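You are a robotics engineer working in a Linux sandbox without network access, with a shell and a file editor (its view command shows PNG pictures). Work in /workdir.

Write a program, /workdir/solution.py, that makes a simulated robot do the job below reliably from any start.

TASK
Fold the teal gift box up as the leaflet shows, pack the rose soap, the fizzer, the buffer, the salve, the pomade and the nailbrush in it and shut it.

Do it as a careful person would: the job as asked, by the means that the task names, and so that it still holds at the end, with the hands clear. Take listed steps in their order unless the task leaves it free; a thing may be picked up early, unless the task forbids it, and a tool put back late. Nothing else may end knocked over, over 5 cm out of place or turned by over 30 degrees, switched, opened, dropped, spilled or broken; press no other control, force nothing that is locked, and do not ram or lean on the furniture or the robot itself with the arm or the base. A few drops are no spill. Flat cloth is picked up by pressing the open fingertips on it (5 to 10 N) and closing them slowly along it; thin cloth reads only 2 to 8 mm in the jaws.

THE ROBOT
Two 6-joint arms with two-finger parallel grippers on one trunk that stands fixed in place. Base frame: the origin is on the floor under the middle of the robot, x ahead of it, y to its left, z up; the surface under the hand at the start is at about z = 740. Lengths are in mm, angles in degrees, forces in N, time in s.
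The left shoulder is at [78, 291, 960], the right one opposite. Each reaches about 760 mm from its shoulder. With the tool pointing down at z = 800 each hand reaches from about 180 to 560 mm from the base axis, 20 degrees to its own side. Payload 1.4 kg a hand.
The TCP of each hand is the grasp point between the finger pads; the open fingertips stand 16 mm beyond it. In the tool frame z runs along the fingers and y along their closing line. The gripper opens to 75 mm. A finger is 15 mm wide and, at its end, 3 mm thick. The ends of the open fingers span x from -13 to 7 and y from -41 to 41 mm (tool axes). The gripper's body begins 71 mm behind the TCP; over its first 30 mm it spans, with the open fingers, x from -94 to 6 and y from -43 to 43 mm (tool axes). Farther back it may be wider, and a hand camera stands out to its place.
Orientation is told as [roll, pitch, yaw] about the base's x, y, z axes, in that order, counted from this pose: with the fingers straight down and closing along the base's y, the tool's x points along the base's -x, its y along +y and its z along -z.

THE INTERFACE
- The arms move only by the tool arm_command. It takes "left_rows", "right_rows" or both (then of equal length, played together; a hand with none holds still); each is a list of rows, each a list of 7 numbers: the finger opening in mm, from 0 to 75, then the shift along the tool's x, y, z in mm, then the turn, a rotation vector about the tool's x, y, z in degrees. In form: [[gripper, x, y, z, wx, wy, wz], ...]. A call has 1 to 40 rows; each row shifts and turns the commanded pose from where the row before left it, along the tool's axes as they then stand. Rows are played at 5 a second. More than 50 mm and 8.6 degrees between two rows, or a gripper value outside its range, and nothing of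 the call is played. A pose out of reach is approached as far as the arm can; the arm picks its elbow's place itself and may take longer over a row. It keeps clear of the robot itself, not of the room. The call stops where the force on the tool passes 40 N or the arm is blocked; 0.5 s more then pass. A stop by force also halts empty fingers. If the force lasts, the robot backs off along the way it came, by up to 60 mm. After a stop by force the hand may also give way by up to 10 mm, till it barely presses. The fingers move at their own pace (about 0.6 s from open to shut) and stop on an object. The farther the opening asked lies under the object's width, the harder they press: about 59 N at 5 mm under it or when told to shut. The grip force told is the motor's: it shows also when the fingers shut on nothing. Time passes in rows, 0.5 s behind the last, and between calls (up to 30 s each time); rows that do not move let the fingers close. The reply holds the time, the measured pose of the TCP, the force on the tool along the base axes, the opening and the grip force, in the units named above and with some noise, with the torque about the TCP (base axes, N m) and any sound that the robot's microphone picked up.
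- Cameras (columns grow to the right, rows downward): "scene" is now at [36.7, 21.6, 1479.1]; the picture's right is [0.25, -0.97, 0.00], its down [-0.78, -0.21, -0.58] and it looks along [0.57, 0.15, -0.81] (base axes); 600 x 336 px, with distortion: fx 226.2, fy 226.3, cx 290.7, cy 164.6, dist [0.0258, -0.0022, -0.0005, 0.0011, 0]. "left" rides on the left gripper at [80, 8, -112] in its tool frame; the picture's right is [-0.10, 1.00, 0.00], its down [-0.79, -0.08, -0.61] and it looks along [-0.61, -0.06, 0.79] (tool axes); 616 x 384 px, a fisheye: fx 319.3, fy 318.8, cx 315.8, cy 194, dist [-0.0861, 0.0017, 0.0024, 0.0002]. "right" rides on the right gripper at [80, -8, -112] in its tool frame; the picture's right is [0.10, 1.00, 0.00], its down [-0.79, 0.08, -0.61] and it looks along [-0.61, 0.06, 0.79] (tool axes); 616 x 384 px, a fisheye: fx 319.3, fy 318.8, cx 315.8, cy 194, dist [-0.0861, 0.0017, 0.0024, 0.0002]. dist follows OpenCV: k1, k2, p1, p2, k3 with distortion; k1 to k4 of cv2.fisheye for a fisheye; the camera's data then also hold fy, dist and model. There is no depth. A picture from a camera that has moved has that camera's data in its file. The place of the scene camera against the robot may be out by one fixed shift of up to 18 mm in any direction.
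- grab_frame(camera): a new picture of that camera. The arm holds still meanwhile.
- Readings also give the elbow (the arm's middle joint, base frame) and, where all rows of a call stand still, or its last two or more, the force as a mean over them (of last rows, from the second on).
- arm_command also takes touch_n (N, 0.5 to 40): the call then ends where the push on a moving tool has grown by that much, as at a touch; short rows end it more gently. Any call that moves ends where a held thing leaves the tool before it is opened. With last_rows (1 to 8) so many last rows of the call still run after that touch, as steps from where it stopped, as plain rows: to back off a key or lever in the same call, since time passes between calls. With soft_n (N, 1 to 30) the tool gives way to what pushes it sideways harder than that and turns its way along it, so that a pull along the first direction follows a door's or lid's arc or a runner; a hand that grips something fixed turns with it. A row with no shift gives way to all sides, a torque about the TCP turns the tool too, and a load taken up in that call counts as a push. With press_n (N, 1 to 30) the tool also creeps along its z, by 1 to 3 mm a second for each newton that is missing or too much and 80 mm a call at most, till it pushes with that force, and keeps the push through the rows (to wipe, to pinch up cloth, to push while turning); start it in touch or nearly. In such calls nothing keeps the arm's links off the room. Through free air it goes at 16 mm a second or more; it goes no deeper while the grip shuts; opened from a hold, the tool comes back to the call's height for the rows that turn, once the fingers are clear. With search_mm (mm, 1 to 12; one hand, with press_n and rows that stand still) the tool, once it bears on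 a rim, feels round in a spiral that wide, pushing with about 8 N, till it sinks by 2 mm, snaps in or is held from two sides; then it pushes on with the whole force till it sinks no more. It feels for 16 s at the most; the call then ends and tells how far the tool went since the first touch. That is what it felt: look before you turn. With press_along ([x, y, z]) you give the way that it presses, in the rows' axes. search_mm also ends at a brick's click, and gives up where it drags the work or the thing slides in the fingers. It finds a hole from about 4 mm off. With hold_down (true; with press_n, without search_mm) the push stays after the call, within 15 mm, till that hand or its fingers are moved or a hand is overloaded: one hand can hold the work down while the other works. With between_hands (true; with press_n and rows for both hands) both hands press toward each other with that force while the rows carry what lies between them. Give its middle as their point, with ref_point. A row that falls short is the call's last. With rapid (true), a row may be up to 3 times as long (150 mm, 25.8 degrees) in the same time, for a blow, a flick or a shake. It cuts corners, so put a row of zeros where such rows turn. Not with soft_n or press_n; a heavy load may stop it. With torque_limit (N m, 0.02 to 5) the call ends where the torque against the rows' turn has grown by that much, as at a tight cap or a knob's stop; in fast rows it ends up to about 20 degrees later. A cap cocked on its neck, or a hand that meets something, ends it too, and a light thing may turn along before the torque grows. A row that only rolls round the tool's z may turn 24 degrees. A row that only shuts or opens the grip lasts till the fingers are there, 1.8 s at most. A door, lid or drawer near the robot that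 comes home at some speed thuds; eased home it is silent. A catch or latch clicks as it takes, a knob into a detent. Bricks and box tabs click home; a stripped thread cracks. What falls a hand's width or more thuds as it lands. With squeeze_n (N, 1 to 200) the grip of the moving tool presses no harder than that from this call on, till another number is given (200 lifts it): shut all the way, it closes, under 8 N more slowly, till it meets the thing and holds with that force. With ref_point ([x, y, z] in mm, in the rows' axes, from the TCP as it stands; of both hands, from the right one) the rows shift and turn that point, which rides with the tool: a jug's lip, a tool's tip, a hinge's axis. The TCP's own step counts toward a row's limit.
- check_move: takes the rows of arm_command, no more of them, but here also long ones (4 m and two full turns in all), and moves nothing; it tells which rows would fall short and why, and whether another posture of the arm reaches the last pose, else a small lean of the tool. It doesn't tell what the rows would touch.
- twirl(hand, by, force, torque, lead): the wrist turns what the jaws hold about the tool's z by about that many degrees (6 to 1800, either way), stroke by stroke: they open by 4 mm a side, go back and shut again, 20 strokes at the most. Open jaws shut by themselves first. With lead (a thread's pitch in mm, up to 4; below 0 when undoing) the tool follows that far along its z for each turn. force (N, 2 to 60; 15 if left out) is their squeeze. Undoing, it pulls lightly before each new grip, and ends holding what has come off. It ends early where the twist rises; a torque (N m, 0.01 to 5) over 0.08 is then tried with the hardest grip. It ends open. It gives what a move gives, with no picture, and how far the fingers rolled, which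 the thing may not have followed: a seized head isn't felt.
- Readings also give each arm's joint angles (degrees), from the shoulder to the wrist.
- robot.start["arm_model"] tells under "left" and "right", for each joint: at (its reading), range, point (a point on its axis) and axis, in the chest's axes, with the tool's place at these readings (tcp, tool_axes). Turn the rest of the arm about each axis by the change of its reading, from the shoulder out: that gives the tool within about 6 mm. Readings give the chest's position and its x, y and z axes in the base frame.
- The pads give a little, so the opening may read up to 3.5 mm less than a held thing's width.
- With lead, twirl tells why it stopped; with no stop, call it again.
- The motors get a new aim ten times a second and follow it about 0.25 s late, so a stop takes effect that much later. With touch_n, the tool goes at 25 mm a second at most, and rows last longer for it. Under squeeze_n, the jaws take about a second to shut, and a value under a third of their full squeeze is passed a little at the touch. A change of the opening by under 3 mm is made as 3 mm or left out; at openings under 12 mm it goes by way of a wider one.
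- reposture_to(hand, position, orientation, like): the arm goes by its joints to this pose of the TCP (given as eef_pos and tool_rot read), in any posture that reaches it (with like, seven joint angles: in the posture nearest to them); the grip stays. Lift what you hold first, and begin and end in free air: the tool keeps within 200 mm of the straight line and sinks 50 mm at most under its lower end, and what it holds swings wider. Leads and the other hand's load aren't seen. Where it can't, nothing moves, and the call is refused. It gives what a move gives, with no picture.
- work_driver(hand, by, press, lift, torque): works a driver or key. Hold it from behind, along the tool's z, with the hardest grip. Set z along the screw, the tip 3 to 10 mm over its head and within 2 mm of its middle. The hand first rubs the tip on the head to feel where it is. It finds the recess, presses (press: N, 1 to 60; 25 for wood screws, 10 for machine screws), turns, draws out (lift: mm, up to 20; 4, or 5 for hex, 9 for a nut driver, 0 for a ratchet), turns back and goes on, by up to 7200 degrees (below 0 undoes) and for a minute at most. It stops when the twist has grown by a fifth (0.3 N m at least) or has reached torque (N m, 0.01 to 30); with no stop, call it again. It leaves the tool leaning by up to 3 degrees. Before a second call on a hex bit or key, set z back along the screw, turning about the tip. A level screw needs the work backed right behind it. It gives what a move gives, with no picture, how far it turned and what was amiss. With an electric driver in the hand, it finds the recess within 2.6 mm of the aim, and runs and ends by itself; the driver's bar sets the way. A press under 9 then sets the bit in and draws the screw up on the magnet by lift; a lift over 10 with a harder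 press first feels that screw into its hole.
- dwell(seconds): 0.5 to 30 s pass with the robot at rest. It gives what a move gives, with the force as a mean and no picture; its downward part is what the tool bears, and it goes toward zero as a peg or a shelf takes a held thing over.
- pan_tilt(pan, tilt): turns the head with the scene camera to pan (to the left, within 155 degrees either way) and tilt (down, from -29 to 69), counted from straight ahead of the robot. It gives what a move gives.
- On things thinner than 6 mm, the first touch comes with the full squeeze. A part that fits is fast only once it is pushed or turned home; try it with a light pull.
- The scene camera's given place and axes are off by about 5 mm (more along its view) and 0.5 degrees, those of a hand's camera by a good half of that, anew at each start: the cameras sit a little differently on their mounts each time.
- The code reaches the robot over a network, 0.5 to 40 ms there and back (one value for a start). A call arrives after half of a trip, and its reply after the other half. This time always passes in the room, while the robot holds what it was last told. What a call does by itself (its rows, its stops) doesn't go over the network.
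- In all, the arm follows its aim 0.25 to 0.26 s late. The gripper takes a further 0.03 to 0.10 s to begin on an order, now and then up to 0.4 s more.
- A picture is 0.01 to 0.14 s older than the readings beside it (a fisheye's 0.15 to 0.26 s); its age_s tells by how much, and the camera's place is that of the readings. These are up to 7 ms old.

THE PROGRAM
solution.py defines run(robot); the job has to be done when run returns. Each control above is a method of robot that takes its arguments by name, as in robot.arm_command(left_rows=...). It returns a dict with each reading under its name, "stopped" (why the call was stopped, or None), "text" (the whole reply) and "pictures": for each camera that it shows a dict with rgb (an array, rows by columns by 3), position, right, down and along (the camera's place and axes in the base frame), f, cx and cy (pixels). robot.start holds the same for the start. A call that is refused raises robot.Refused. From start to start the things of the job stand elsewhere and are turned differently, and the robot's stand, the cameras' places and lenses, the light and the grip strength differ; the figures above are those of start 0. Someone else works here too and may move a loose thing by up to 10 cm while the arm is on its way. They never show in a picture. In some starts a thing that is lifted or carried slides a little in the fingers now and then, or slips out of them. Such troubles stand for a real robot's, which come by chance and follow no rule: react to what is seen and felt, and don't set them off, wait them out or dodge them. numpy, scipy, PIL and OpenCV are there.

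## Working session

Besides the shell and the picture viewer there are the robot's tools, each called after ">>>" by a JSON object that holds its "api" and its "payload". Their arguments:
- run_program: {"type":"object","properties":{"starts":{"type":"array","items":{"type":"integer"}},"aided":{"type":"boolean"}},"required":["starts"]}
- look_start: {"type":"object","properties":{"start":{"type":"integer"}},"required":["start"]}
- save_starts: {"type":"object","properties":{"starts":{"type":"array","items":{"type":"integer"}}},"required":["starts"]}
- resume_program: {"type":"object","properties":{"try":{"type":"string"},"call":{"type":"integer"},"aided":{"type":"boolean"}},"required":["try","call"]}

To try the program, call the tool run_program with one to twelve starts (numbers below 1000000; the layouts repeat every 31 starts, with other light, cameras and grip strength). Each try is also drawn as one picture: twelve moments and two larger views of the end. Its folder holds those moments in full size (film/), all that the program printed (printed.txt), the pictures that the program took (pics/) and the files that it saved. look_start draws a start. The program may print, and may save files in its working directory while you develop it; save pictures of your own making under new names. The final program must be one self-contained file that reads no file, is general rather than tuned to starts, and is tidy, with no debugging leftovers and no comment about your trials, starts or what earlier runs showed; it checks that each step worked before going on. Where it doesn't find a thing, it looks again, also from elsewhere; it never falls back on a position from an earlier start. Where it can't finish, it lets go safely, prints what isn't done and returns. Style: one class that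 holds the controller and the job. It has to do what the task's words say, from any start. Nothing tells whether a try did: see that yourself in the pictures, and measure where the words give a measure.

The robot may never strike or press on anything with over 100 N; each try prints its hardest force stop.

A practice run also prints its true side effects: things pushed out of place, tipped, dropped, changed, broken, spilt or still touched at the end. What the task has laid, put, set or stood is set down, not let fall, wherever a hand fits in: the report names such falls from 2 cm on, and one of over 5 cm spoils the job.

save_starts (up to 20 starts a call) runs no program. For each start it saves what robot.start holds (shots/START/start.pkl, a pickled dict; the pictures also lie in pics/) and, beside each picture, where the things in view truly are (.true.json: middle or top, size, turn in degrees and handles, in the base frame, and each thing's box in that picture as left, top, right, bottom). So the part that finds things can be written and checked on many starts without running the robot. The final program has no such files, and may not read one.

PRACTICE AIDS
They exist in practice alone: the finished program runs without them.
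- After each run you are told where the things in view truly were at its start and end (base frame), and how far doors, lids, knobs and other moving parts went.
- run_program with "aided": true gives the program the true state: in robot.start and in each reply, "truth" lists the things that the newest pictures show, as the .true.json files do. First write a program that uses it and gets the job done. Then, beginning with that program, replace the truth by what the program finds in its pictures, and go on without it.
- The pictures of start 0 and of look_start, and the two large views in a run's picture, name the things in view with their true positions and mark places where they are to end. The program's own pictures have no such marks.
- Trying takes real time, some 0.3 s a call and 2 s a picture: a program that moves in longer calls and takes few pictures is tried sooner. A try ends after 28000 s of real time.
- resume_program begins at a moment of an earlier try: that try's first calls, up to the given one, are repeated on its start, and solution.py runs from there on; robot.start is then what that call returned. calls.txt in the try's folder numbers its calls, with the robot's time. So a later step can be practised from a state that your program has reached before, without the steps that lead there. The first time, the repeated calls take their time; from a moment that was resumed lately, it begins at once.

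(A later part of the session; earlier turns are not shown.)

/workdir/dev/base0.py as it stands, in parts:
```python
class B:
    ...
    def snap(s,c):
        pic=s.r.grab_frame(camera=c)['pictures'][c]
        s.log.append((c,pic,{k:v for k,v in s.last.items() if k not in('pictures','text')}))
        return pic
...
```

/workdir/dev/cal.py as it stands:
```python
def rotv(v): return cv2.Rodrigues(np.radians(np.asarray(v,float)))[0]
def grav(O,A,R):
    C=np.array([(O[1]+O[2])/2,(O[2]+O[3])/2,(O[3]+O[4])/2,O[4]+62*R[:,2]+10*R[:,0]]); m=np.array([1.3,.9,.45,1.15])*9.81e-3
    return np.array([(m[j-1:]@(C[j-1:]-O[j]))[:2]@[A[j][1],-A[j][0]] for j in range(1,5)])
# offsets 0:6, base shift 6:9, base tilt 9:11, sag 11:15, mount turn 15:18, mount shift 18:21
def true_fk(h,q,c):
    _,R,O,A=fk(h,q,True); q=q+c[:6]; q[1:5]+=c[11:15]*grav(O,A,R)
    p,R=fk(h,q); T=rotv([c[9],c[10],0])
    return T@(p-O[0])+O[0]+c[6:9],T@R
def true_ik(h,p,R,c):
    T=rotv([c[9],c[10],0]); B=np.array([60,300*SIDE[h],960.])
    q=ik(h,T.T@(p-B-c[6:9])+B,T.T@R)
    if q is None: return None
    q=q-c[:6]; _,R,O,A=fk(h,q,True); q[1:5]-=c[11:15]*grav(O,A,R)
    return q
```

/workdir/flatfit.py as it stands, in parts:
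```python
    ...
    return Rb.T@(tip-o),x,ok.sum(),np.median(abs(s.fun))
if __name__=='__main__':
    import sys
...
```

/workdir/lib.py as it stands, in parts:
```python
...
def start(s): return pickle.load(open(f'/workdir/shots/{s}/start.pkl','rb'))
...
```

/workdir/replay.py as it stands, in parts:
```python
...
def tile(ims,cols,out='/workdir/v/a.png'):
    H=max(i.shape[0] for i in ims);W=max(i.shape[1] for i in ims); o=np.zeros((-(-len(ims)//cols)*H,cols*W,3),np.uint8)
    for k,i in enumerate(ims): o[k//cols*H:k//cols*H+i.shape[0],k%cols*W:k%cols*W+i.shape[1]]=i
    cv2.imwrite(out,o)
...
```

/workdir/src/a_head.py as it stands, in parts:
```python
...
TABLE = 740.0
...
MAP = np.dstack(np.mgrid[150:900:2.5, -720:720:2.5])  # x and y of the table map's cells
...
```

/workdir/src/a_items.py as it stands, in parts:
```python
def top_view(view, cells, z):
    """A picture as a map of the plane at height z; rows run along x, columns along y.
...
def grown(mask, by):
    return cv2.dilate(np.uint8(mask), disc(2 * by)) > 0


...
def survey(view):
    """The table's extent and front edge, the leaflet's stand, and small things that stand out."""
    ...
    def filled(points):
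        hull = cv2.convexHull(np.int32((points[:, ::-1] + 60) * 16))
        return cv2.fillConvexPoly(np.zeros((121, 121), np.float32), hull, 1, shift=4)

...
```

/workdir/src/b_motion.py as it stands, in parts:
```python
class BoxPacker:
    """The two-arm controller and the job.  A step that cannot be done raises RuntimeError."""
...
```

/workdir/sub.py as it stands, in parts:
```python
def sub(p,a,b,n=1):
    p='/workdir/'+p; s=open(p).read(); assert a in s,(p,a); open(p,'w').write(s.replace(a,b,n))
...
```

```bash
cd /workdir && cat mock.py; cat sub.py; awk '/^== far_wing/{p=1} p' runs/083_start7/trace.txt | head -60 | cut -c1-260
```

```text
"""kinematic dry run of solution.py; vision is stubbed"""
import sys,io,contextlib,pickle,numpy as np
g={}; exec(compile(open(__import__('os').environ.get('SOL','solution.py')).read(),'solution.py','exec'),g); globals().update({k:v for k,v in g.items() if not k.startswith('__')})
import lib
ST=int(sys.argv[1]) if len(sys.argv)>1 else 31
JOINT_STIFFNESS[:]=1e9; JOINT_FRICTION[:]=1e-6
R0=np.diag([-1.,1,-1]); D=[]; msgs=[]
class Mock:
    mock=True
    class Refused(Exception): pass
    def __init__(s):
        s.start=pickle.loads(STATE)['reading'] if STATE else lib.start(ST); s.L={**s.start,'text':'time','truth':[],'stopped':None}
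        s.T={h:(np.array(s.L[h+'_eef_pos']),lib.rpy(*s.L[h+'_tool_rot'])) for h in SIDE}; s.n=0
    def arm_command(s,left_rows=None,right_rows=None,**k):
        rows={h:r for h,r in (('left',left_rows),('right',right_rows)) if r}; w={}; d=D[0]; s.n+=1
        for i in range(len(left_rows or right_rows)):
            for h,r in rows.items():
                r=r[i]; assert np.linalg.norm(r[1:4])<50 and np.linalg.norm(r[4:])<8.6,r
                p,R=s.T[h]; p=p+R@r[1:4]; R=R@turn(r[4:]); s.T[h]=p,R; q=inverse_kinematics(h,p,R)
                s.L.update({h+'_eef_pos':list(p),h+'_tool_rot':list(lib.to_rpy(R)),h+'_joint angles':list(np.insert(q,2,0)),h+'_opening':r[0]})
                if joint_margin(q)<3: w[h+' q']=q.round()
            B={h:arm_spheres(h,inverse_kinematics(h,*s.T[h]),d.arms[h].cal,s.L[h+'_opening']) for h in SIDE}
            a,b=B['left'],B['right']; m=(np.linalg.norm(a[:,None,:3]-b[:,:3],axis=2)-a[:,3:]-b[:,3]).min()
            if m<20: w['hands']=round(min(w.get('hands',99),m))
            for h in rows:
                C=B[h]; z=(C[56:,2]-C[56:,3]).min()-740
                if z<22: w[h+' table']=round(min(z,w.get(h+' table',99)))
                C=C[:-6]; z=(np.hypot(np.maximum(C[:,0]-160-d.arms[h].cal[6],0),np.maximum(C[:,2]-893,0))-C[:,3]).min()
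                if z<15: w[h+' deck']=round(min(z,w.get(h+' deck',99)))
                fr=panel_frames(d.box,d.angles); T=np.array(list(fr.values()))[EDGES.owners]; Pp=np.einsum('nij,nj->ni',T[:,:3,:3],EDGES.points)+T[:,:3,3]
                Cc=B[h][16:]; dd=np.linalg.norm(Cc[:,None,:3]-Pp,axis=2)-Cc[:,3:]; z=dd.min()
                if z<2 and z<w.get(h+' box',(99,))[0]: i_,j_=np.unravel_index(dd.argmin(),dd.shape); w[h+' box']=(round(z),int(i_+16),list(PANELS)[EDGES.owners[j_]])
                z=(C[:,0]+C[:,3]).max()
                if z>620 and abs(C[0,1])<150: w[h+' xmax']=round(max(z,w.get(h+' xmax',0)))
            s.L['time']+=.2
        if w:
            f=sys._getframe(); ln=[]
            while f:
                if f.f_code.co_filename=='solution.py' and f.f_code.co_name not in('f','play','run','move','reach'): ln.append(f'{f.f_code.co_name}:{f.f_lineno}'+(' '+f.f_locals['name'] if 'name' in f.f_locals else ''))
                f=f.f_back
            ln=[x for x in ln if not x.startswith(('touch','go_ab','hover','grip'))]; key=(tuple(w),ln[0].split(':')[0])
            if key!=getattr(s,'key',0) and not (key[1] in('pry','pinch','bend_over','take_tray','leave_tray','tuck_back_ears','raise_front_wall','bring_lid_over') and all(k.endswith(('box',' q')) for k in w)): msgs.append(f'c{s.n} {w} {ln[:2]}'.replace('array','').replace("'",''))
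            s.key=key
        return dict(s.L)
    def dwell(s,**k):
        n=sys._getframe(3).f_code.co_name
        return {**s.L,**({D[0].front_hand+'_opening':9} if n=='roll_in' else {'text':'time click'})}
    pan_tilt=dwell
def init(s,r):
    BoxPacker.__init__(s,r); D.append(s)
def add_row(s,h):
    if not hasattr(s,'synced'):
        s.synced=1
        for k,a in s.arms.items(): m.T[k]=a.command=forward_kinematics(k,a.goal)[:2]
    BoxPacker.add_row(s,h)
def look(s,h,*c):
    s.arms[h].box=s.box; f=sys._getframe(1)
    if f.f_code.co_name=='fold' and 'reached' in f.f_locals: s.angles[c[0]]=.66*(f.f_locals['plan'].goal-14)
    if f.f_code.co_name=='tuck_back_ears': s.angles[c[0]]+=9
def find_box(s,yaws=(),changed=()):
    s.park(*SIDE)
    if len(yaws)>20: o,y=lib.boxpose(lib.truth(ST)); s.box=frame(turn(y*EZ),o)
def cal(s,h):
    for q in s.viewpoints(h,12): s.add_swing(h,q); s.play()
    s.park(h); return True
EDGE=[235,285,280,270,215,224,337,275,205,342,285,239,285,200,270,330,290,280,335,295,234,215,285,207,270,287,250,229,340,207,207]
def find_items(s):
    s.park(*SIDE)
    if s.table is None:
        T={**lib.truth(ST%31+31 if ST%31<9 else ST),**lib.truth(ST)}; T.setdefault('pomade',{'centre':[750,245],'yaw':0}); e=EDGE[ST%31]; y=lib.boxpose(T)[0][1]
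        room=MAP[::4,::4].reshape(-1,2)
        s.table=SimpleNamespace(edge=e,room=room[(room[:,0]>e+43)&(abs(room[:,1]-y)<590)],stand=np.array([[e+400,y+k] for k in range(-150,100,5) if all(abs(T[i.name]['centre'][1]-y-k)>90 or T[i.name]['centre'][0]<e+350 for i in s.items)]+[[900,0]],float))
        for i in s.items: i.spot,i.yaw=np.array(T[i.name]['centre'][:2],float),T[i.name]['yaw']
def fetch(s,h,i,spot,yaw=None):
    p=BoxPacker.fetch(s,h,i,spot,yaw)
    if p: print('#',i.name[:3],h[0],i.spot.astype(int),'>',spot.astype(int),'p%.0f'%np.degrees(np.arcsin(-p.take.R[2,0])),'X' if p.span>i.width else '','r%.0f/%.0f'%(p.take.room,p.give.room),end='')
    return p
def rake(s,h,i): print('# RAKE',i.name[:3],end=''); BoxPacker.rake(s,h,i)
Dev.find_items=find_items; Dev.inspect=Dev.check_hold=lambda *a:None; Dev.fetch=fetch; Dev.rake=rake
Dev.in_box=lambda s,h:BoxPacker.in_box(s,h)*(sys._getframe(1).f_code.co_name!='roll_in')
Dev.snap=lambda s,c:None; Dev.__init__=init; Dev.look=look; Dev.find_box=find_box; Dev.calibrate_arm=cal; Dev.add_row=add_row
m=Mock(); out=io.StringIO()
with contextlib.redirect_stdout(out): run(m)
print('\n'.join([l for l in out.getvalue().split('\n') if 'FAIL' in l or '#' in l]+msgs[:int(os.environ.get('N',12))])); print('calls',m.n,'time',round(m.L['time']),'warnings',len(msgs))
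def sub(p,a,b,n=1):
    p='/workdir/'+p; s=open(p).read(); assert a in s,(p,a); open(p,'w').write(s.replace(a,b,n))
def between(p,a,b,new):
    p='/workdir/'+p; s=open(p).read(); i=s.index(a); j=s.index(b,i+1) if b else len(s); open(p,'w').write(s[:i]+new+s[j:])
== far_wing 713 . 716 take_tray r at 2 -77 86 e 2 1 1 F 0 0 -2 g45/45 f0 
 look 720 r q0.99 
 . 721 take_tray r at 0 -79 19 e 1 -1 1 F -0 0 -4 g45/45 f0 
 . 722 grip r at -1 -80 18 e -0 -1 -0 F -0 0 -3 g9/0 f35 
 . 723 take_tray r at -1 -78 18 e -1 -0 0 F -0 0 -0 g9/0 f34 box=409,-106,y0,t0
 look 725 r q0.93 
 . 726 leave_tray r at -1 -79 17 e -1 -0 0 F -0 0 -0 g9/0 f34 
 . 727 grip r at 1 -78 17 e 1 0 0 F -0 0 -1 g30/30 f0 inner wall=94 rim=85
 . 728 leave_tray r at 0 -79 89 e 0 -0 0 F 0 0 3 g30/30 f0 
 look 732 l q1.00 far wing~-1(0) 
 look 742 l q0.99 far wing~-1(0) box=407,-108,y1,t0
 look 753 l q0.99 far wing~-1(0) box=405,-110,y3,t0
 look 762 l q1.00 far wing~-1(0) box=402,-112,y4,t0
 look 771 l q0.99 far wing~-1(0) box=400,-114,y6,t0
 look 781 l q0.99 far wing~-1(0) box=400,-115,y6,t0
 look 790 l q1.00 far wing~-1(0) box=399,-117,y7,t0
 look 799 l q1.00 far wing~-1(0) box=398,-119,y8,t0
 look 802 l q0.86 far wing~-1(0) 
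 look 811 l q0.83 far wing~1(0) box=396,-120,y9,t0
 look 820 l q0.82 far wing~-2(0) box=394,-122,y10,t0
 look 829 l q0.83 far wing~-2(0) box=392,-123,y11,t0

 MISHAP 829 the far wing does not stay up [('fold_on_lid', 1408), ('fold', 1222)]
 . 830 let_go r at -146 -400 254 e 1 -0 0 F -0 0 -1 g30/30 f0 
 . 831 let_go r at -151 -398 285 e 0 -1 1 F -0 0 2 g30/30 f0 
 . 832 let_go l at 53 222 68 e 1 1 -0 F -0 -1 3 g75/75 f0 
 . 833 let_go l at 91 224 97 e 1 3 -1 F -1 -0 3 g75/75 f0 
 F384,-122/11@838q0.80 . 840 take_tray r at 3 -79 87 e 4 -1 2 F -0 0 -2 g45/45 f0 
 look 842 r q0.98 
 . 843 take_tray r at 0 -80 18 e 0 -2 0 F -0 0 -4 g45/45 f0 
 . 844 grip r at -1 -80 16 e -1 -2 -2 F -0 0 -2 g9/0 f22 inner wall=96
 . 845 take_tray r at -0 -80 18 e -0 -2 -0 F -0 0 -1 g9/0 f22 box=410,-108,y0,t1
 look 847 r q0.96 
 . 848 leave_tray r at -1 -78 16 e 0 -2 -0 F -0 0 -1 g9/0 f22 
 . 849 grip r at -0 -78 16 e 0 -2 -0 F -0 0 -1 g30/30 f0 rim=83
 . 850 leave_tray r at -0 -78 88 e 0 -2 -1 F 0 0 3 g30/30 f0 
 look 854 l q0.89 far wing~-4(0) 
 look 863 l q0.86 far wing~-3(0) box=408,-109,y1,t0
 look 872 l q0.84 far wing~-2(0) box=406,-110,y3,t0
 look 881 l q0.84 far wing~-2(0) box=402,-112,y4,t0
 look 891 l q0.82 far wing~-2(0) box=399,-114,y6,t0
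 look 901 l q0.86 far wing~-1(0) 
 look 910 l q0.82 far wing~-2(0) box=396,-116,y8,t0
 look 919 l q0.82 far wing~-2(0) box=394,-117,y9,t0
 look 928 l q0.81 far wing~-2(0) box=391,-118,y10,t0
 look 937 l q0.83 far wing~-2(0) 
 look 947 l q0.82 far wing~-1(0) box=389,-120,y12,t0
 look 956 l q0.81 far wing~-2(0) box=386,-121,y14,t0

 MISHAP 956 the far wing does not stay up [('fold_on_lid', 1408), ('fold', 1222)]
 . 957 let_go r at -151 -396 252 e -1 0 -1 F -0 0 1 g30/30 f0 
 . 958 let_go r at -155 -395 282 e -0 -2 -0 F -0 1 4 g30/30 f0 
 . 959 let_go l at 56 221 70 e 1 0 2 F -0 -1 2 g74/75 f0 
 . 960 let_go l at 94 222 101 e 1 2 1 F -0 -0 2 g74/75 f0 
 F378,-121/13@965q0.76 . 967 take_tray r at 2 -81 86 e 3 -3 1 F 0 0 -1 g45/45 f0 
 look 969 r q0.98 
 . 970 take_tray r at 0 -80 17 e 0 -2 -1 F -0 0 -3 g45/45 f0 
 . 971 take_tray r at -1 -78 15 e -1 0 -3 F 0 1 0 g45/45 f0 
 . 972 take_tray r at 0 -78 18 e 0 0 -0 F 0 1 3 g45/45 f0 
 . 973 grip r at 0 -78 19 e 1 0 1 F 0 1 2 g9/0 f22 inner wall=97
```

```bash
cd /workdir && awk '/^== far_wall/{p=1} p' runs/083_start28/trace.txt | head -50 | cut -c1-300; echo; awk '/^== near_wing/{p=1} /^== far_wing/{p=0} p' runs/083_start7/trace.txt | head -40 | cut -c1-260
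```

```text
== far_wall 208 F511,-13/21 look 216 l q0.99 box=505,-15,y-159,t0
 look 219 r q0.99 
 F370,33/6 look 233 l q0.90 box=364,31,y-174,t0
 look 236 r q0.97 
 F372,41/2 look 249 l q0.85 far wall~-1(0) box=366,39,y-178,t0
[30 g44 f18 32][45 g44 f17 46][58 g29 f0 19] look 262 l q0.81 far wall~17(0) 
[30 g43 f12 52][45 g42 f13 67][58 g42 f10 82] look 274 l q0.82 far wall~39(0) near wall=40
[21 g37 f0 96][28 g34 f0 104][35 g33 f0 110][42 g30 f0 118][46 g28 f0 123][46 g28 f0 ] look 289 l q0.81 far wall~68(0) box=368,38,y-179,t0 near wall=67
[21 g54 f0 94][28 g50 f0 102][35 g46 f0 110][42 g42 f0 118][46 g28 f0 135 -2 -2][46 g23 f4 140 -10 -10][46 g23 f2 ] look 307 l q0.81 far wall~77(0) box=365,38,y-179,t0 near wall=76 near front ear=0 near back ear=0

== near_wall 307 F372,40/1 look 315 l q0.92 
 look 318 r q0.93 
 F422,39/0 look 332 l q0.92 box=414,37,y-180,t0
 look 335 r q0.94 
 F406,40/0 look 349 l q0.88 near wall~-1(76) box=399,39,y-180,t0
  !! 353 heard: thud, thud
 look 358 l q0.00 near wall~-1(62) box=453,84,y45,t171

 MISHAP 358 the box is not where it was [('fold_side_wall', 1226), ('fold', 1215), ('look', 1901), ('look', 964)]
 . 359 let_go l at -51 -2 69 e 1 -2 1 F -0 0 2 g75/75 f0 
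 . 360 let_go l at -89 -4 100 e -0 -2 1 F 0 0 3 g75/75 f0 
 . 361 let_go r at -158 537 252 e -0 2 0 F -0 -0 -1 g0/0 f0 
 . 362 let_go r at -159 535 281 e 2 2 -1 F -0 -0 1 g0/0 f0 
 F405,40/0@374q0.00
 MISHAP 374 the box cannot be found [('find_box', 1908), ('find_box', 948)]
 . 375 let_go l at -135 -461 249 e -2 2 -2 F 0 -0 0 g75/75 f0 
 . 376 let_go l at -137 -459 279 e 1 -0 0 F 0 0 -1 g75/75 f0 
 . 377 let_go r at -157 536 252 e 1 1 0 F 0 -0 -1 g0/0 f0 
 . 378 let_go r at -158 535 281 e 2 2 -1 F -0 -0 -0 g0/0 f0 
 F405,40/0@389q0.00
 MISHAP 389 the box cannot be found [('find_box', 1908), ('find_box', 948)]
 . 390 let_go l at -131 -464 253 e 2 -1 2 F 0 -1 -3 g75/75 f0 
 . 391 let_go l at -133 -462 284 e 2 -0 1 F 0 -0 -2 g75/75 f0 
 . 392 let_go r at -156 537 253 e 2 2 1 F 0 -0 -2 g0/0 f0 
 . 393 let_go r at -156 535 281 e 3 1 -1 F -0 -0 0 g0/0 f0 
 F405,40/0@404q0.00
 MISHAP 404 the box cannot be found [('find_box', 1908), ('find_box', 948)]
 . 405 let_go l at -131 -464 253 e 2 -1 2 F 0 -0 -3 g75/75 f0 
 . 406 let_go l at -134 -463 283 e 1 -1 1 F -0 -0 -1 g75/75 f0 
 . 407 let_go r at -156 537 253 e 3 2 1 F 0 0 -2 g0/0 f0 
 . 408 let_go r at -157 535 280 e 2 1 -2 F -0 -0 1 g0/0 f0 
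 F405,40/0@419q0.00
 MISHAP 419 the box cannot be found [('find_box', 1908), ('find_box', 948)]
 . 420 let_go l at -131 -465 253 e 1 -1 2 F 0 -0 -3 g75/75 f0 
 . 421 let_go l at -134 -464 283 e 2 -1 1 F -0 0 -1 g75/75 f0 
 . 422 let_go r at -156 536 252 e 2 2 -0 F 0 0 -1 g0/0 f0 
 . 423 let_go r at -157 535 280 e 2 2 -2 F -0 -0 1 g0/0 f0 

FAILED 424 RuntimeError('the box cannot be found') [('attempt', 1835), ('find_box', 1908), ('find_box', 948)]
mishaps [(358, 'fold: the box is not where it '), (374, 'find_box: the box cannot be found'), (389, 'find_box: the box cannot be found'), (404, 'find_box: the box cannot be found'), (419, 'find_box: the box cannot be found')]

== near_wing 635 . 637 take_tray r at -1 -85 86 e -1 -2 1 F 0 -0 2 g45/45 f0 
 look 639 r q0.99 
 . 640 take_tray r at -2 -79 18 e -2 -1 0 F -0 -0 -2 g45/45 f0 
 . 641 take_tray r at -5 -81 15 e -4 -3 -3 F 0 -0 0 g45/45 f0 
 . 642 take_tray r at 0 -79 16 e 0 -1 -2 F 1 -0 3 g45/45 f0 
 . 643 grip r at 2 -78 18 e 2 0 0 F 1 -0 2 g9/0 f34 
 . 644 take_tray r at 0 -76 18 e 0 2 -0 F 0 -1 0 g9/0 f34 box=407,-102,y0,t0
 look 646 r q0.97 
 . 647 leave_tray r at 0 -78 17 e 0 2 -0 F 0 -1 1 g9/0 f34 
 . 648 grip r at -3 -81 16 e -3 -1 -1 F 0 -1 2 g30/30 f0 inner wall=92 rim=87
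 . 649 leave_tray r at -2 -81 88 e -2 -1 -1 F 1 -1 4 g30/30 f0 
 look 653 l q0.95 near wing~-2(0) 
[30 g38 f13 34][45 g36 f11 49][54 g36 f14 57] look 665 l q0.89 near wing~26(25) near wing=25
[30 g31 f13 66]LL[45 g17 f0 109][54 g17 f0 117] look 681 l q0.96 near wing~63(62) box=402,-105,y0,t0 near wing=62
[21 g37 f0 98][28 g34 f0 108][35 g34 f0 112][42 g30 f0 121][46 g16 f0 144][46 g8 f26 159][46 g8 f25 ] look 697 l q0.90 near wing~85(85) box=401,-107,y-1,t0 near wing=85
[21 g36 f0 101][28 g35 f0 106][35 g32 f0 116][42 g30 f0 122][46 g18 f0 142][46 g8 f12 163][46 g8 f12 ] look 713 l q0.93 near wing~91(91) box=399,-109,y-2,t0 near wing=91
```

```bash
cd /workdir && grep -h "items" runs/083_start*/trace.txt | cut -c1-200 | awk 'NR<=30' ; cat src/a_items.py; cat items_data.py | head -30
```

```text
== clear_table 91 items 95 edge280 ros-1+0/2 fiz+1+2/-16 sal-1+0 pom-3+0 buf-2+1/-11 nai-7-2/3
 items 123 edge280 ros-1-0/-2 fiz+1+2/-16 sal+1-0 pom-3+0 buf-2+2/-7 nai-6-1/3
 items 151 edge280 ros-1-1/2 fiz+1+2/-16 sal+2-1 pom-3+2 buf-0+2/-3 nai-5-1/3
 items 177 edge280 ros-1+0/2 fiz+1+2/-16 sal+2-1 pom-3+2 buf-2+1/-7 nai-7-2/0
 items 207 edge280 ros-1+0/-2 fiz+1+2/-16 sal+2-1 pom-3+2 buf-3+1/0 nai-6-2/0
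 items 239 edge280 ros-1+0/-2 fiz+0-1/-3 sal+3-1 pom-3+2 buf-2+1/0 nai-7-2/0
== clear_table 92 items 96 edge260 ros-1-1/1 fiz+1-0/3 sal+4+1 pom-3+0 buf-4+0/-7 nai-7-3/-1
 items 124 edge260 ros-1-1/1 fiz+2-0/3 sal+3+1 pom-3+0 buf-4+0/-7 nai-10-1/-1
 items 151 edge260 ros-1-1/1 fiz+1-0/3 sal+3+2 pom-5-1 buf-4+0/-7 nai-9-1/-1
 items 180 edge260 ros-1-1/1 fiz+2-0/3 sal+4+1 pom-5-1 buf-4+1/-4 nai-9-1/-1
 F435,-149/22 items 217 edge260 ros-0-1/1 fiz+2+0/3 sal+1-3 pom-4-0 buf-4+2/-4 nai-9-1/3
== clear_table 91 items 95 edge264 ros-1+0/-1 fiz-2+1/8 sal+0+0 pom+1+0 buf+2+1/0 nai+0-0/-2
 items 123 edge264 ros-1+0/-1 fiz-2+1/2 sal+0+1 pom+0-0 buf+1+1/0 nai+0-1/-2
 items 153 edge264 ros-1+0/-1 fiz-2+1/8 sal-1+1 pom+0-0 buf+1+1/0 nai+0-0/-2
 items 178 edge264 ros-1+0/5 fiz-2+1/8 sal-1-0 pom-0-0 buf+1+1/0 nai+1-1/-2
 items 208 edge264 ros-1+0/1 fiz-2+1/2 sal-1+1 pom+0-0 buf+0-0/2 nai+0-0/-2
== clear_table 91 items 95 edge247 ros-1+2/-5 fiz-1+3/2 sal+6-0 pom+1+0 buf+4+1/-1 nai+0+0/0
 items 121 edge247 ros-1+2/-5 fiz-0+3/2 sal+5-0 pom+2-0 buf+4+1/-1 nai+1+0/0
 items 151 edge247 ros-2+2/-9 fiz-0+0/16 sal+5-0 pom+3-0 buf+4+1/-1 nai+1+0/0
 items 176 edge247 ros-1+1/-5 fiz-0+0/12 sal+5-1 pom+3-0 buf+4+1/-1 nai+3-2/4
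 items 204 edge247 ros-1+2/-5 fiz-0+1/12 sal+4+2 pom+3-0 buf+4+1/-1 nai+3-2/0
== clear_table 92 items 96 edge270 ros-4+0/0 fiz-2-0/-4 sal+1-1 pom-1+1 buf+2+1/1 nai-3-1/2
 items 121 edge270 ros-4+0/0 fiz-2-0/-4 sal+1-1 pom-0+1 buf+2+1/-3 nai-3-3/1
 items 148 edge270 ros-4+0/0 fiz-2-0/-4 sal+1-1 pom-1+1 buf+2+2/-4 nai-3-3/1
 items 175 edge270 ros-4+0/0 fiz-2-0/-4 sal+1-1 pom-0+0 buf+2+2/-4 nai-3-3/1
 items 203 edge270 ros-4+0/0 fiz-2+1/-4 sal-0-1 pom-0+0 buf+2+2/-4 nai-3-3/1
== clear_table 91 items 95 edge230 ros+0+2/5 fiz+1+2/1 sal+1+0 pom+1+1 buf+2+1/-10 nai-1-1/1
 items 125 edge230 ros+0+2/5 fiz+1+2/1 sal+3-0 pom+1+1 buf+2+1/-10 nai-1-1/1
 items 154 edge230 ros-1+2/5 fiz+1+2/1 sal+3-0 pom+1+1 buf+2+1/-10 nai-3-1/0
 items 183 edge230 ros-1+2/5 fiz+1+2/1 sal+3-0 pom+2+2 buf+2+1/-10 nai-3-1/0

def top_view(view, cells, z):
    """A picture as a map of the plane at height z; rows run along x, columns along y.

    Gives the logarithm of the colours, where the map is teal, and where it is in sight.
    """
    points = np.dstack([cells, np.full(cells.shape[:2], z)])
    pixels = project(view, points)
    seen = np.array([unhidden(view, row) for row in unit(points - view.eye)])
    return np.log(sample(view.rgb, pixels) + 8), sample(view.teal, pixels) > 0.5, seen


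def disc(width):
    return cv2.getStructuringElement(cv2.MORPH_ELLIPSE, (width | 1, width | 1))


def grown(mask, by):
    return cv2.dilate(np.uint8(mask), disc(2 * by)) > 0


def wide_parts(mask, width):
    return cv2.morphologyEx(np.uint8(mask), cv2.MORPH_OPEN, disc(width)) > 0


def blurred(image, width):
    return cv2.GaussianBlur(np.float32(image), (0, 0), width)


def survey(view):
    """The table's extent and front edge, the leaflet's stand, and small things that stand out."""
    colour, teal, seen = top_view(view, MAP, TABLE)
    soft = blurred(colour, 1.6)
    hue = soft - soft.mean(2, keepdims=True)
    smooth = np.linalg.norm(np.gradient(soft, axis=(0, 1)), axis=(0, 3)) < 0.035
    middle = (abs(MAP - [470, 0]) < [110, 520]).all(2) & seen & ~teal
    plain = seen & smooth & (np.linalg.norm(hue - np.median(hue[middle], 0), axis=2) < 0.07)
    count, labels = cv2.connectedComponents(np.uint8(wide_parts(plain, 7)), connectivity=4)
    bare = (np.bincount(labels[middle], minlength=count)[labels] > 500) & (labels > 0)
    if not bare.any():
        raise RuntimeError("the table cannot be made out")
    hull = cv2.convexHull(cv2.findNonZero(np.uint8(bare)))
    top = cv2.fillConvexPoly(np.zeros(bare.shape, np.uint8), hull, 1) > 0
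    box = grown(grown(wide_parts(teal, 13), 12) & teal, 3)
    stand = grown(wide_parts(top & seen & ~bare & ~grown(wide_parts(teal, 41), 25), 37), 1)
    known = grown(top, 4) & seen & ~box & ~stand
    ground = blurred(colour * bare[..., None], 10) / (blurred(bare, 10)[..., None] + 1e-9)
    contrast = np.where(known[..., None], np.exp(colour - ground) - 1, 0)
    detail = abs(colour - blurred(colour, 2)).mean(2) * known
    strength = blurred(np.minimum(3 * contrast.std(2) + detail, 0.35), 5)
    peaks = (strength == cv2.dilate(strength, disc(21))) & (strength > 0.07)
    r, g, b = blurred(contrast, 3.6)[peaks].T
    rays = unit(np.column_stack([MAP[peaks], np.full(len(r), TABLE)]) - view.eye)
    return SimpleNamespace(
        room=MAP[::4, ::4][~grown(~top, 14)[::4, ::4]],
        edge=np.median(MAP[top.argmax(0), 0, 0][top.any(0)]) - 8,
        stand=MAP[stand & ~np.roll(stand, 1, 0) & (MAP[..., 0] > 520)],
        spots=at_height(view, rays, TABLE + 11)[:, :2],
        looks=np.column_stack([(r + g + b) / 3, r - g, b - g, strength[peaks]]),
    )


def item_outline(item, yaw):
    """Corners of an item's footprint about its middle."""
    if item.round:
        angles = np.arange(0, 360, 15)
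        return np.column_stack([cos(angles), sin(angles)]) * item.width / 2
    corners = np.array([(1, 1), (-1, 1), (-1, -1), (1, -1)]) * [item.length, item.width] / 2
    return corners @ turn(yaw * EZ)[:2, :2].T


def item_distance(item, points):
    """How far points of the table are from an item's footprint."""
    offsets = points[..., :2] - item.spot
    if item.round:
        return np.linalg.norm(offsets, axis=-1) - item.width / 2
    local = offsets @ turn(item.yaw * EZ)[:2, :2]
    return (abs(local) - [item.length / 2, item.width / 2]).max(-1)


def fit_item(view, item, spot, others=()):
    """Match an item's silhouette near a spot.  Gives how well it stands out, its place and yaw."""

    def filled(points):
        hull = cv2.convexHull(np.int32((points[:, ::-1] + 60) * 16))
        return cv2.fillConvexPoly(np.zeros((121, 121), np.float32), hull, 1, shift=4)

    for reach in (32, 5):
        cells = spot + np.dstack(np.mgrid[-90:91, -90:91])
        colour, teal, seen = top_view(view, cells, TABLE + item.height)
        known = seen & ~grown(teal, 3)
        ground = np.median(colour[known | (known.mean() < 0.4)], 0)
        for other in others:
            known &= item_distance(other, cells) > 3
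        hue = (blurred(colour, 1) - ground).std(2)
        detail = blurred(abs(blurred(colour, 0.7) - blurred(colour, 2.5)).mean(2), 1.5)
        strength = np.float32(np.minimum(10 * hue + 5 * detail, 1) * known)
        down = item.height / (view.eye[2] - TABLE)
        matches = []
        for yaw in range(0, 1 if item.round else 180, 4):
            corners = item_outline(item, yaw)
            body = filled(np.vstack([corners, corners + (view.eye[:2] - spot - corners) * down]))
            inner, ring = body + filled(corners), grown(body, 6) - body
            score = cv2.filter2D(strength, -1, inner / inner.sum() - ring / ring.sum())
            score[abs(cells - spot).max(2) > reach] = -1
            matches.append((score.max(), cells.reshape(-1, 2)[score.argmax()], yaw))
        score, spot, yaw = max(matches, key=lambda match: match[0])
    return score, spot, yaw

"""views of the item collection runs, with truth in the program's frame"""
exec(open('/workdir/replay.py').read())
NAMES=['rose soap','fizzer','buffer','salve','pomade','nailbrush']
def collect(pattern):
    out=[]
    for d in sorted(glob.glob('/workdir/runs/'+pattern)):
        n=d.split('/')[-1]; M=pickle.load(open(d+'/marks.pkl','rb')); r=Replay(n); T={}
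        for _,k,a,o in r.log:
            if k=='grab_frame': T.update({t['name']:t for t in o.get('truth',[])})
        e=SimpleNamespace(name=n,views={},truth={})
        for m in ['scene48','scene62']+NAMES:
            if m not in M: continue
            st=pickle.loads(M[m]); c=st.pop('n'); b=BoxPacker(r); restore(b,st); r.seek(c)
            j=next(i for i in range(r.i,len(r.log)) if r.log[i][1]=='grab_frame')
            e.views[m]=b.snap(r.log[j][2]['camera']); e.d=b
        off=e.d.box[:2,3]-np.array(T['teal gift box']['centre'][:2])
        for m in NAMES: e.truth[m]=np.r_[T[m]['centre'][:2]+off,T[m]['yaw']]
        out.append(e)
    return out
```

```bash
cd /workdir && ls -d runs/*/ | sed 's/runs\///' | tr '\n' ' ' | tail -c 900; echo; ls runs/*/log.pkl | tail -30 | tr '\n' ' '; cat replay.py; du -sh runs; df -h /workdir | tail -1
```

```text
1/ 034_start31/ 035_start31/ 036_start31/ 037_start31/ 038_start31/ 039_start31/ 040_start31/ 041_start31/ 042_start31/ 043_start31/ 044_start31/ 045_start31/ 046_start31/ 047_start31/ 048_start31/ 049_start31/ 050_start31/ 051_start31/ 052_start31/ 053_start31/ 054_start1/ 054_start10/ 054_start17/ 054_start4/ 055_start31/ 056_start31/ 057_start31/ 058_start31/ 059_start31/ 060_start31/ 061_start31/ 062_start31/ 063_start31/ 064_start31/ 065_start31/ 066_start31/ 067_start31/ 068_start31/ 069_start31/ 070_start31/ 071_start23/ 071_start25/ 071_start27/ 071_start30/ 071_start5/ 071_start9/ 072_start13/ 072_start25/ 072_start31/ 072_start9/ 073_start25/ 074_start25/ 075_start31/ 075_start5/ 075_start9/ 076_start31/ 076_start5/ 076_start9/ 077_start31/ 078_start31/ 079_start31/ 080_start31/ 081_start31/ 082_start31/ 083_start12/ 083_start2/ 083_start28/ 083_start3/ 083_start7/ 083_start8/ 
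runs/061_start31/log.pkl runs/062_start31/log.pkl runs/063_start31/log.pkl runs/064_start31/log.pkl runs/065_start31/log.pkl runs/066_start31/log.pkl runs/067_start31/log.pkl runs/068_start31/log.pkl runs/069_start31/log.pkl runs/070_start31/log.pkl runs/071_start23/log.pkl runs/071_start25/log.pkl runs/071_start27/log.pkl runs/071_start30/log.pkl runs/071_start5/log.pkl runs/071_start9/log.pkl runs/072_start13/log.pkl runs/072_start31/log.pkl runs/072_start9/log.pkl runs/073_start25/log.pkl runs/074_start25/log.pkl runs/075_start31/log.pkl runs/075_start5/log.pkl runs/075_start9/log.pkl runs/077_start31/log.pkl runs/078_start31/log.pkl runs/079_start31/log.pkl runs/080_start31/log.pkl runs/081_start31/log.pkl runs/082_start31/log.pkl """offline helpers on the real source: load(run) -> (start, log); Replay robot gives logged replies in order"""
import glob,pickle,sys
exec(''.join(open(f).read() for f in sorted(glob.glob('/workdir/src/[a-z]*.py'))))
STATE=None;STEPS=None;RETRY=False
def rundir(n): return sorted(glob.glob(f"/workdir/runs/{n}*"))[0]
def load(n): return pickle.load(open(rundir(n)+'/log.pkl','rb'))
def mark(n,m): return pickle.loads(pickle.load(open(rundir(n)+'/marks.pkl','rb'))[m])
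class Replay:
    mock=True
    class Refused(Exception): pass
    def __init__(s,n,at=0):
        s.start,s.log=load(n); s.i=0; s.seek(at)
    def seek(s,at): s.i=next((i for i,l in enumerate(s.log) if l[0]>at),0)
    def __getattr__(s,k):
        def f(**a):
            j=next(i for i in range(s.i,len(s.log)) if s.log[i][1]=='grab_frame')
            if k=='grab_frame': s.i=j+1; return s.log[j][3]
            return s.log[j-1][3]
        return f
def view_at(d,r,call):
    r.seek(call-1); cam=r.log[r.i][2]['camera']; d.robot=r; return d.snap(cam)
def draw(view,box,angles,reach=3,sc=1.5):
    im=cv2.resize(np.uint8(view.rgb[...,::-1]),None,fx=sc,fy=sc,interpolation=cv2.INTER_CUBIC)
    P,A,O,F=outline(view,panel_frames(box,angles))
    if len(P):
        px,found=find_edges(view,P,A,F,reach)
        for a,b,f,fr in zip(project(view,P),px,found,F):
            cv2.circle(im,tuple(np.int32(np.round((a+.5)*sc-.5))),1,((0,255,0) if fr else (255,255,0)) if f and np.linalg.norm(a-b)<1.5 else ((0,0,255) if fr else (255,0,255)),-1)
    return im[::-1,::-1].copy() if view.camera!='scene' else im
def tile(ims,cols,out='/workdir/v/a.png'):
    H=max(i.shape[0] for i in ims);W=max(i.shape[1] for i in ims); o=np.zeros((-(-len(ims)//cols)*H,cols*W,3),np.uint8)
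    for k,i in enumerate(ims): o[k//cols*H:k//cols*H+i.shape[0],k%cols*W:k%cols*W+i.shape[1]]=i
    cv2.imwrite(out,o)
def state(spec):
    n,m=spec.split(':'); r=Replay(n); d=BoxPacker(r); st=mark(n,m); st.pop('n'); restore(d,st); return d
def gap_between(a,b): return (np.linalg.norm(a[:,None,:3]-b[:,:3],axis=2)-a[:,3:]-b[:,3]).min()
1.4G	runs
/dev/vda        252G  2.9G   79G   4% /
```

View /workdir/runs/083_start28/film.png

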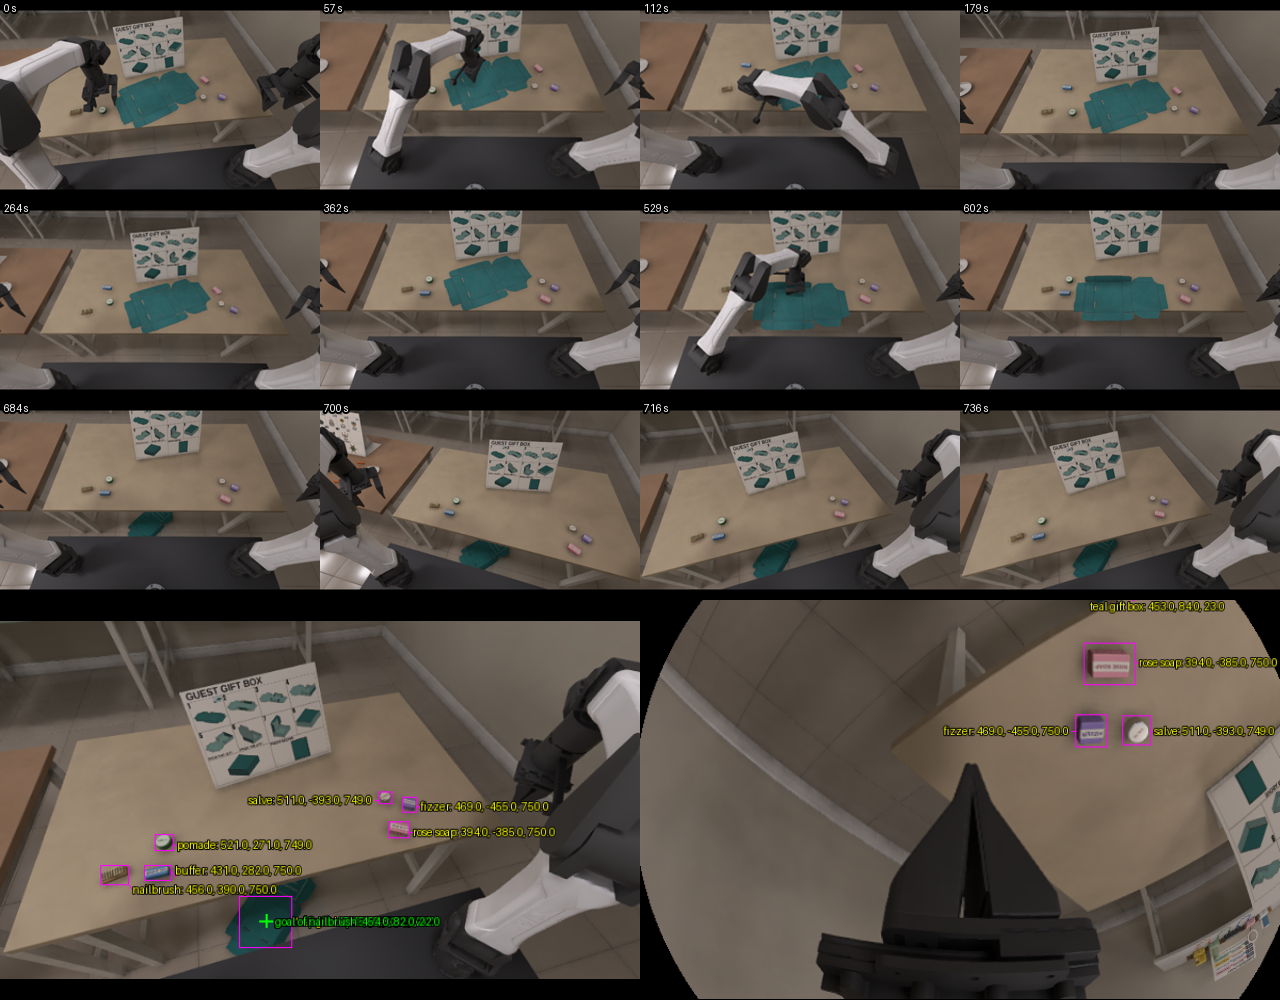

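```bash
cd /workdir && cat > eg.py <<'EOF'
exec(open('/workdir/replay.py').read())
import lib
EDGE=[235,285,280,270,215,224,337,275,205,342,285,239,285,200,270,330,290,280,335,295,234,215,285,207,270,287,250,229,340,207,207]
class R:
    mock=True
    def __init__(s,n): s.start=lib.start(n)
    def dwell(s,**k): return {**s.start,'text':''}
    def grab_frame(s,camera): return s.start
def view(n):
    d=BoxPacker(R(n)); return d,d.snap('scene')
if __name__=='__main__':
    ims=[]
    for n in range(31):
        d,v=view(n); colour,teal,seen=top_view(v,MAP,TABLE)
        im=np.uint8(np.clip(np.exp(colour)-8,0,255))[...,::-1].copy(); im[~seen]//=3
        t=survey(v); r=int((t.edge+8-150)/2.5); im[r,:30]=(0,0,255); im[r,-30:]=(0,0,255)
        im=im[:200][::-1,::-1]; im=cv2.resize(im,None,fx=.55,fy=.55,interpolation=cv2.INTER_AREA); cv2.putText(im,str(n),(2,12),0,.45,(0,255,255)); ims.append(im)
        print(n,EDGE[n],round(t.edge),end=' | ')
    tile(ims,4)
EOF
python3 eg.py
```

```text
0 235 237 | 1 285 287 | 2 280 274 | 3 270 294 | 4 215 230 | 5 224 230 | 6 337 337 | 7 275 280 | 8 205 232 | 9 342 342 | 10 285 290 | 11 239 240 | 12 285 284 | 13 200 212 | 14 270 272 | 15 330 330 | 16 290 294 | 17 280 287 | 18 335 340 | 19 295 282 | 20 234 234 | 21 215 214 | 22 285 284 | 23 207 214 | 24 270 303 | 25 287 292 | 26 250 247 | 27 229 232 | 28 340 342 | 29 207 210 | 30 207 214 | 
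```

View /workdir/v/a.png

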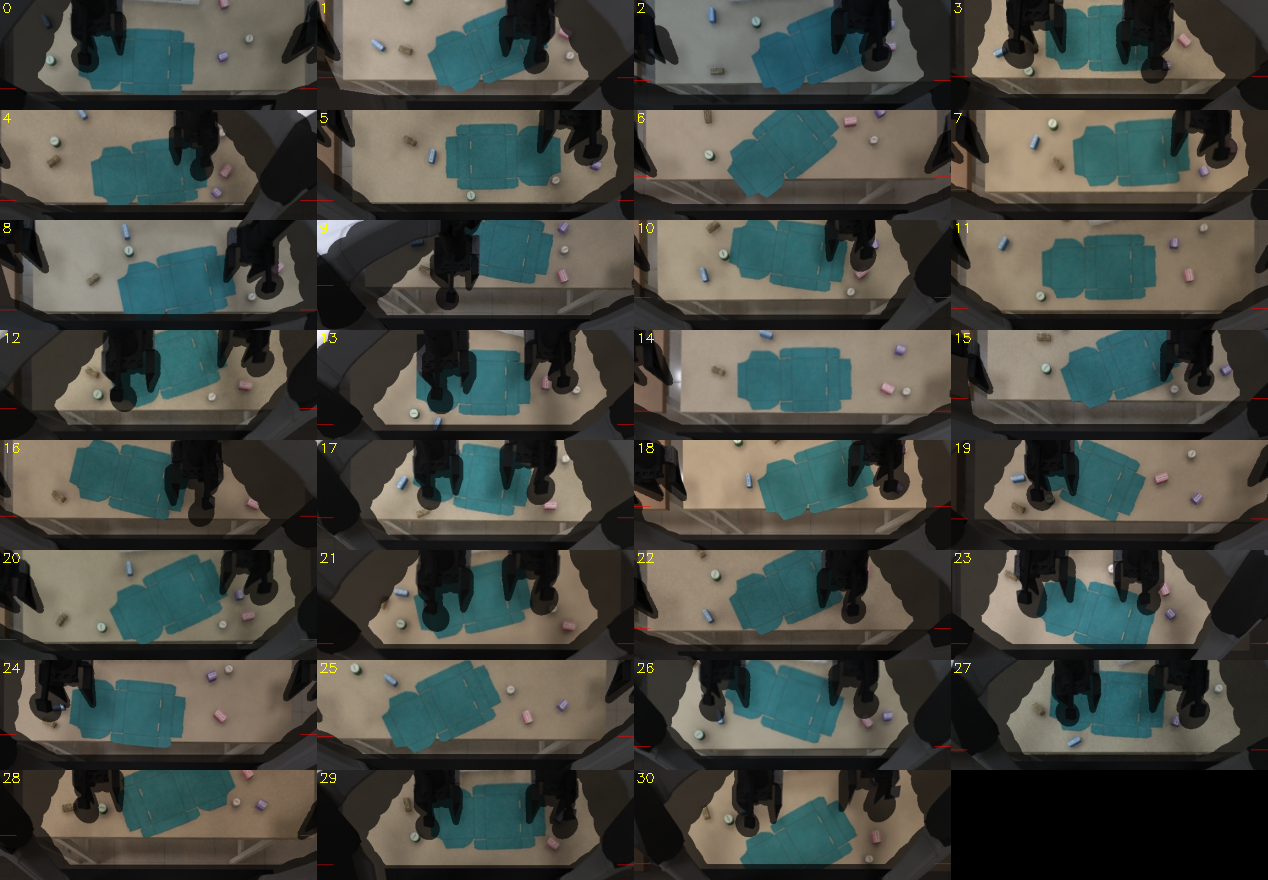

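```bash
cd /workdir && python3 - <<'EOF'
from sub import *
sub('src/a_items.py','''def survey(view):''','''def front_edge(light, usable):
    """The x of the last straight step in brightness before the table's middle."""
    step = np.ma.masked_array(light[4:] - light[:-4], ~(usable[4:] & usable[:-4]))
    step = step[:110, abs(MAP[0, :, 1]) < 420]
    strength = np.where(step.count(1) > 40, abs(np.ma.median(step, 1)).filled(0), 1.0)
    last = np.flatnonzero(np.r_[True, strength[1:] > 0.1])[-1]
    first = max(last - 4, 0)
    return MAP[first + strength[first : last + 1].argmax() + 2, 0, 0]


def survey(view):''')
sub('src/a_items.py','''    middle = (abs(MAP - [470, 0]) < [110, 520]).all(2) & seen & ~teal
    plain = seen & smooth & (np.linalg.norm(hue - np.median(hue[middle], 0), axis=2) < 0.07)
''','''    light = colour.mean(2)
    edge = front_edge(light, seen & ~grown(teal, 3))
    middle = (abs(MAP - [edge + 170, 0]) < [130, 450]).all(2) & seen & ~teal
    plain = seen & smooth & (np.linalg.norm(hue - np.median(hue[middle], 0), axis=2) < 0.07)
    plain &= (MAP[..., 0] > edge) & (abs(light - np.median(light[middle])) < 0.35)
''')
sub('src/a_items.py','edge=np.median(MAP[top.argmax(0), 0, 0][top.any(0)]) - 8,','edge=edge,')
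EOF
cat > eg2.py <<'EOF'
__name__='x'
exec(open('/workdir/eg.py').read())
for n in range(40):
    d,v=view(n); t=survey(v); print(n,EDGE[n%31],round(t.edge),'y%d..%d x%d'%(t.room[:,1].min(),t.room[:,1].max(),t.room[:,0].max()),end=' | ')
EOF
python3 eg2.py; cat rc.py
```

```text
0 235 238 y-620..500 x890 | 1 285 285 y-460..560 x890 | 2 280 272 y-550..580 x890 | 3 270 292 y-460..300 x530 | 4 215 228 y-410..670 x890 | 5 224 222 y-610..520 x890 | 6 337 338 y-610..620 x890 | 7 275 278 y-600..520 x890 | 8 205 232 y-450..530 x890 | 9 342 342 y-720..-120 x890 | 10 285 288 y-490..570 x890 | 11 239 238 y-610..600 x890 | 12 285 285 y-550..410 x670 | 13 200 212 y-560..420 x600 | 14 270 272 y-720..460 x890 | 15 330 330 y-290..510 x890 | 16 290 295 y-380..610 x890 | 17 280 282 y-490..430 x550 | 18 335 338 y-340..450 x890 | 19 295 282 y-720..520 x890 | 20 234 232 y-580..570 x890 | 21 215 215 y-520..440 x630 | 22 285 285 y-500..620 x890 | 23 207 215 y-420..540 x610 | 24 270 275 y-570..610 x890 | 25 287 290 y-550..710 x890 | 26 250 248 y-490..510 x590 | 27 229 230 y-560..420 x590 | 28 340 342 y-660..490 x890 | 29 207 210 y-530..450 x570 | 30 207 215 y-560..430 x690 | 31 235 235 y-620..610 x890 | 32 285 280 y-340..460 x580 | 33 280 282 y-510..580 x890 | 34 270 282 y-490..570 x590 | 35 215 230 y-400..710 x890 | 36 224 238 y-270..400 x480 | 37 337 332 y-500..490 x590 | 38 275 275 y-610..520 x890 | 39 205 228 y-720..510 x890 | """rc.py run: redo the calibration offline"""
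exec(open('/workdir/replay.py').read())
r=Replay(sys.argv[1]); ims=[]; Q=[]
class B(BoxPacker):
    def play(s,**k):
        for a in s.arms.values(): a.queue=[]
    def park(s,*h): pass
    def add_swing(s,*h,**k): pass
    def snap(s,c):
        r.i=next(i for i in range(r.i,len(r.log)) if r.log[i][2].get('camera')==c); i=r.i; v=super().snap(c)
        if c!='scene':
            J=[np.array(r.log[k][3][c+'_joint angles']) for k in (i-2,i-1)]
            Q.append((r.log[i][0],v.joints,np.delete(J[1]-J[0],2)))
        return v
    def calibrate_arm(s,h):
        ims.clear(); Q.clear(); F.clear(); ok=super().calibrate_arm(h); m=s.misfit[21:].reshape(-1,6); print(h,ok,np.linalg.norm(m,axis=1),s.arms[h].cal)
        if h==(sys.argv+['right'])[2]:
            tile(ims,4)
            for q,e,f in zip(Q,m,F): print(q[0],q[1].round(),q[2],e,f)
        return ok
f0=fit_box; F=[]
def fit_box(view,*a):
    f=f0(view,*a)
    if view.fisheye: F.append('%.2f/%d'%(f.quality,f.support)); ims.append(draw(view,f.box,f.angles,sc=.55))
    return f
B(r).calibrate()
```

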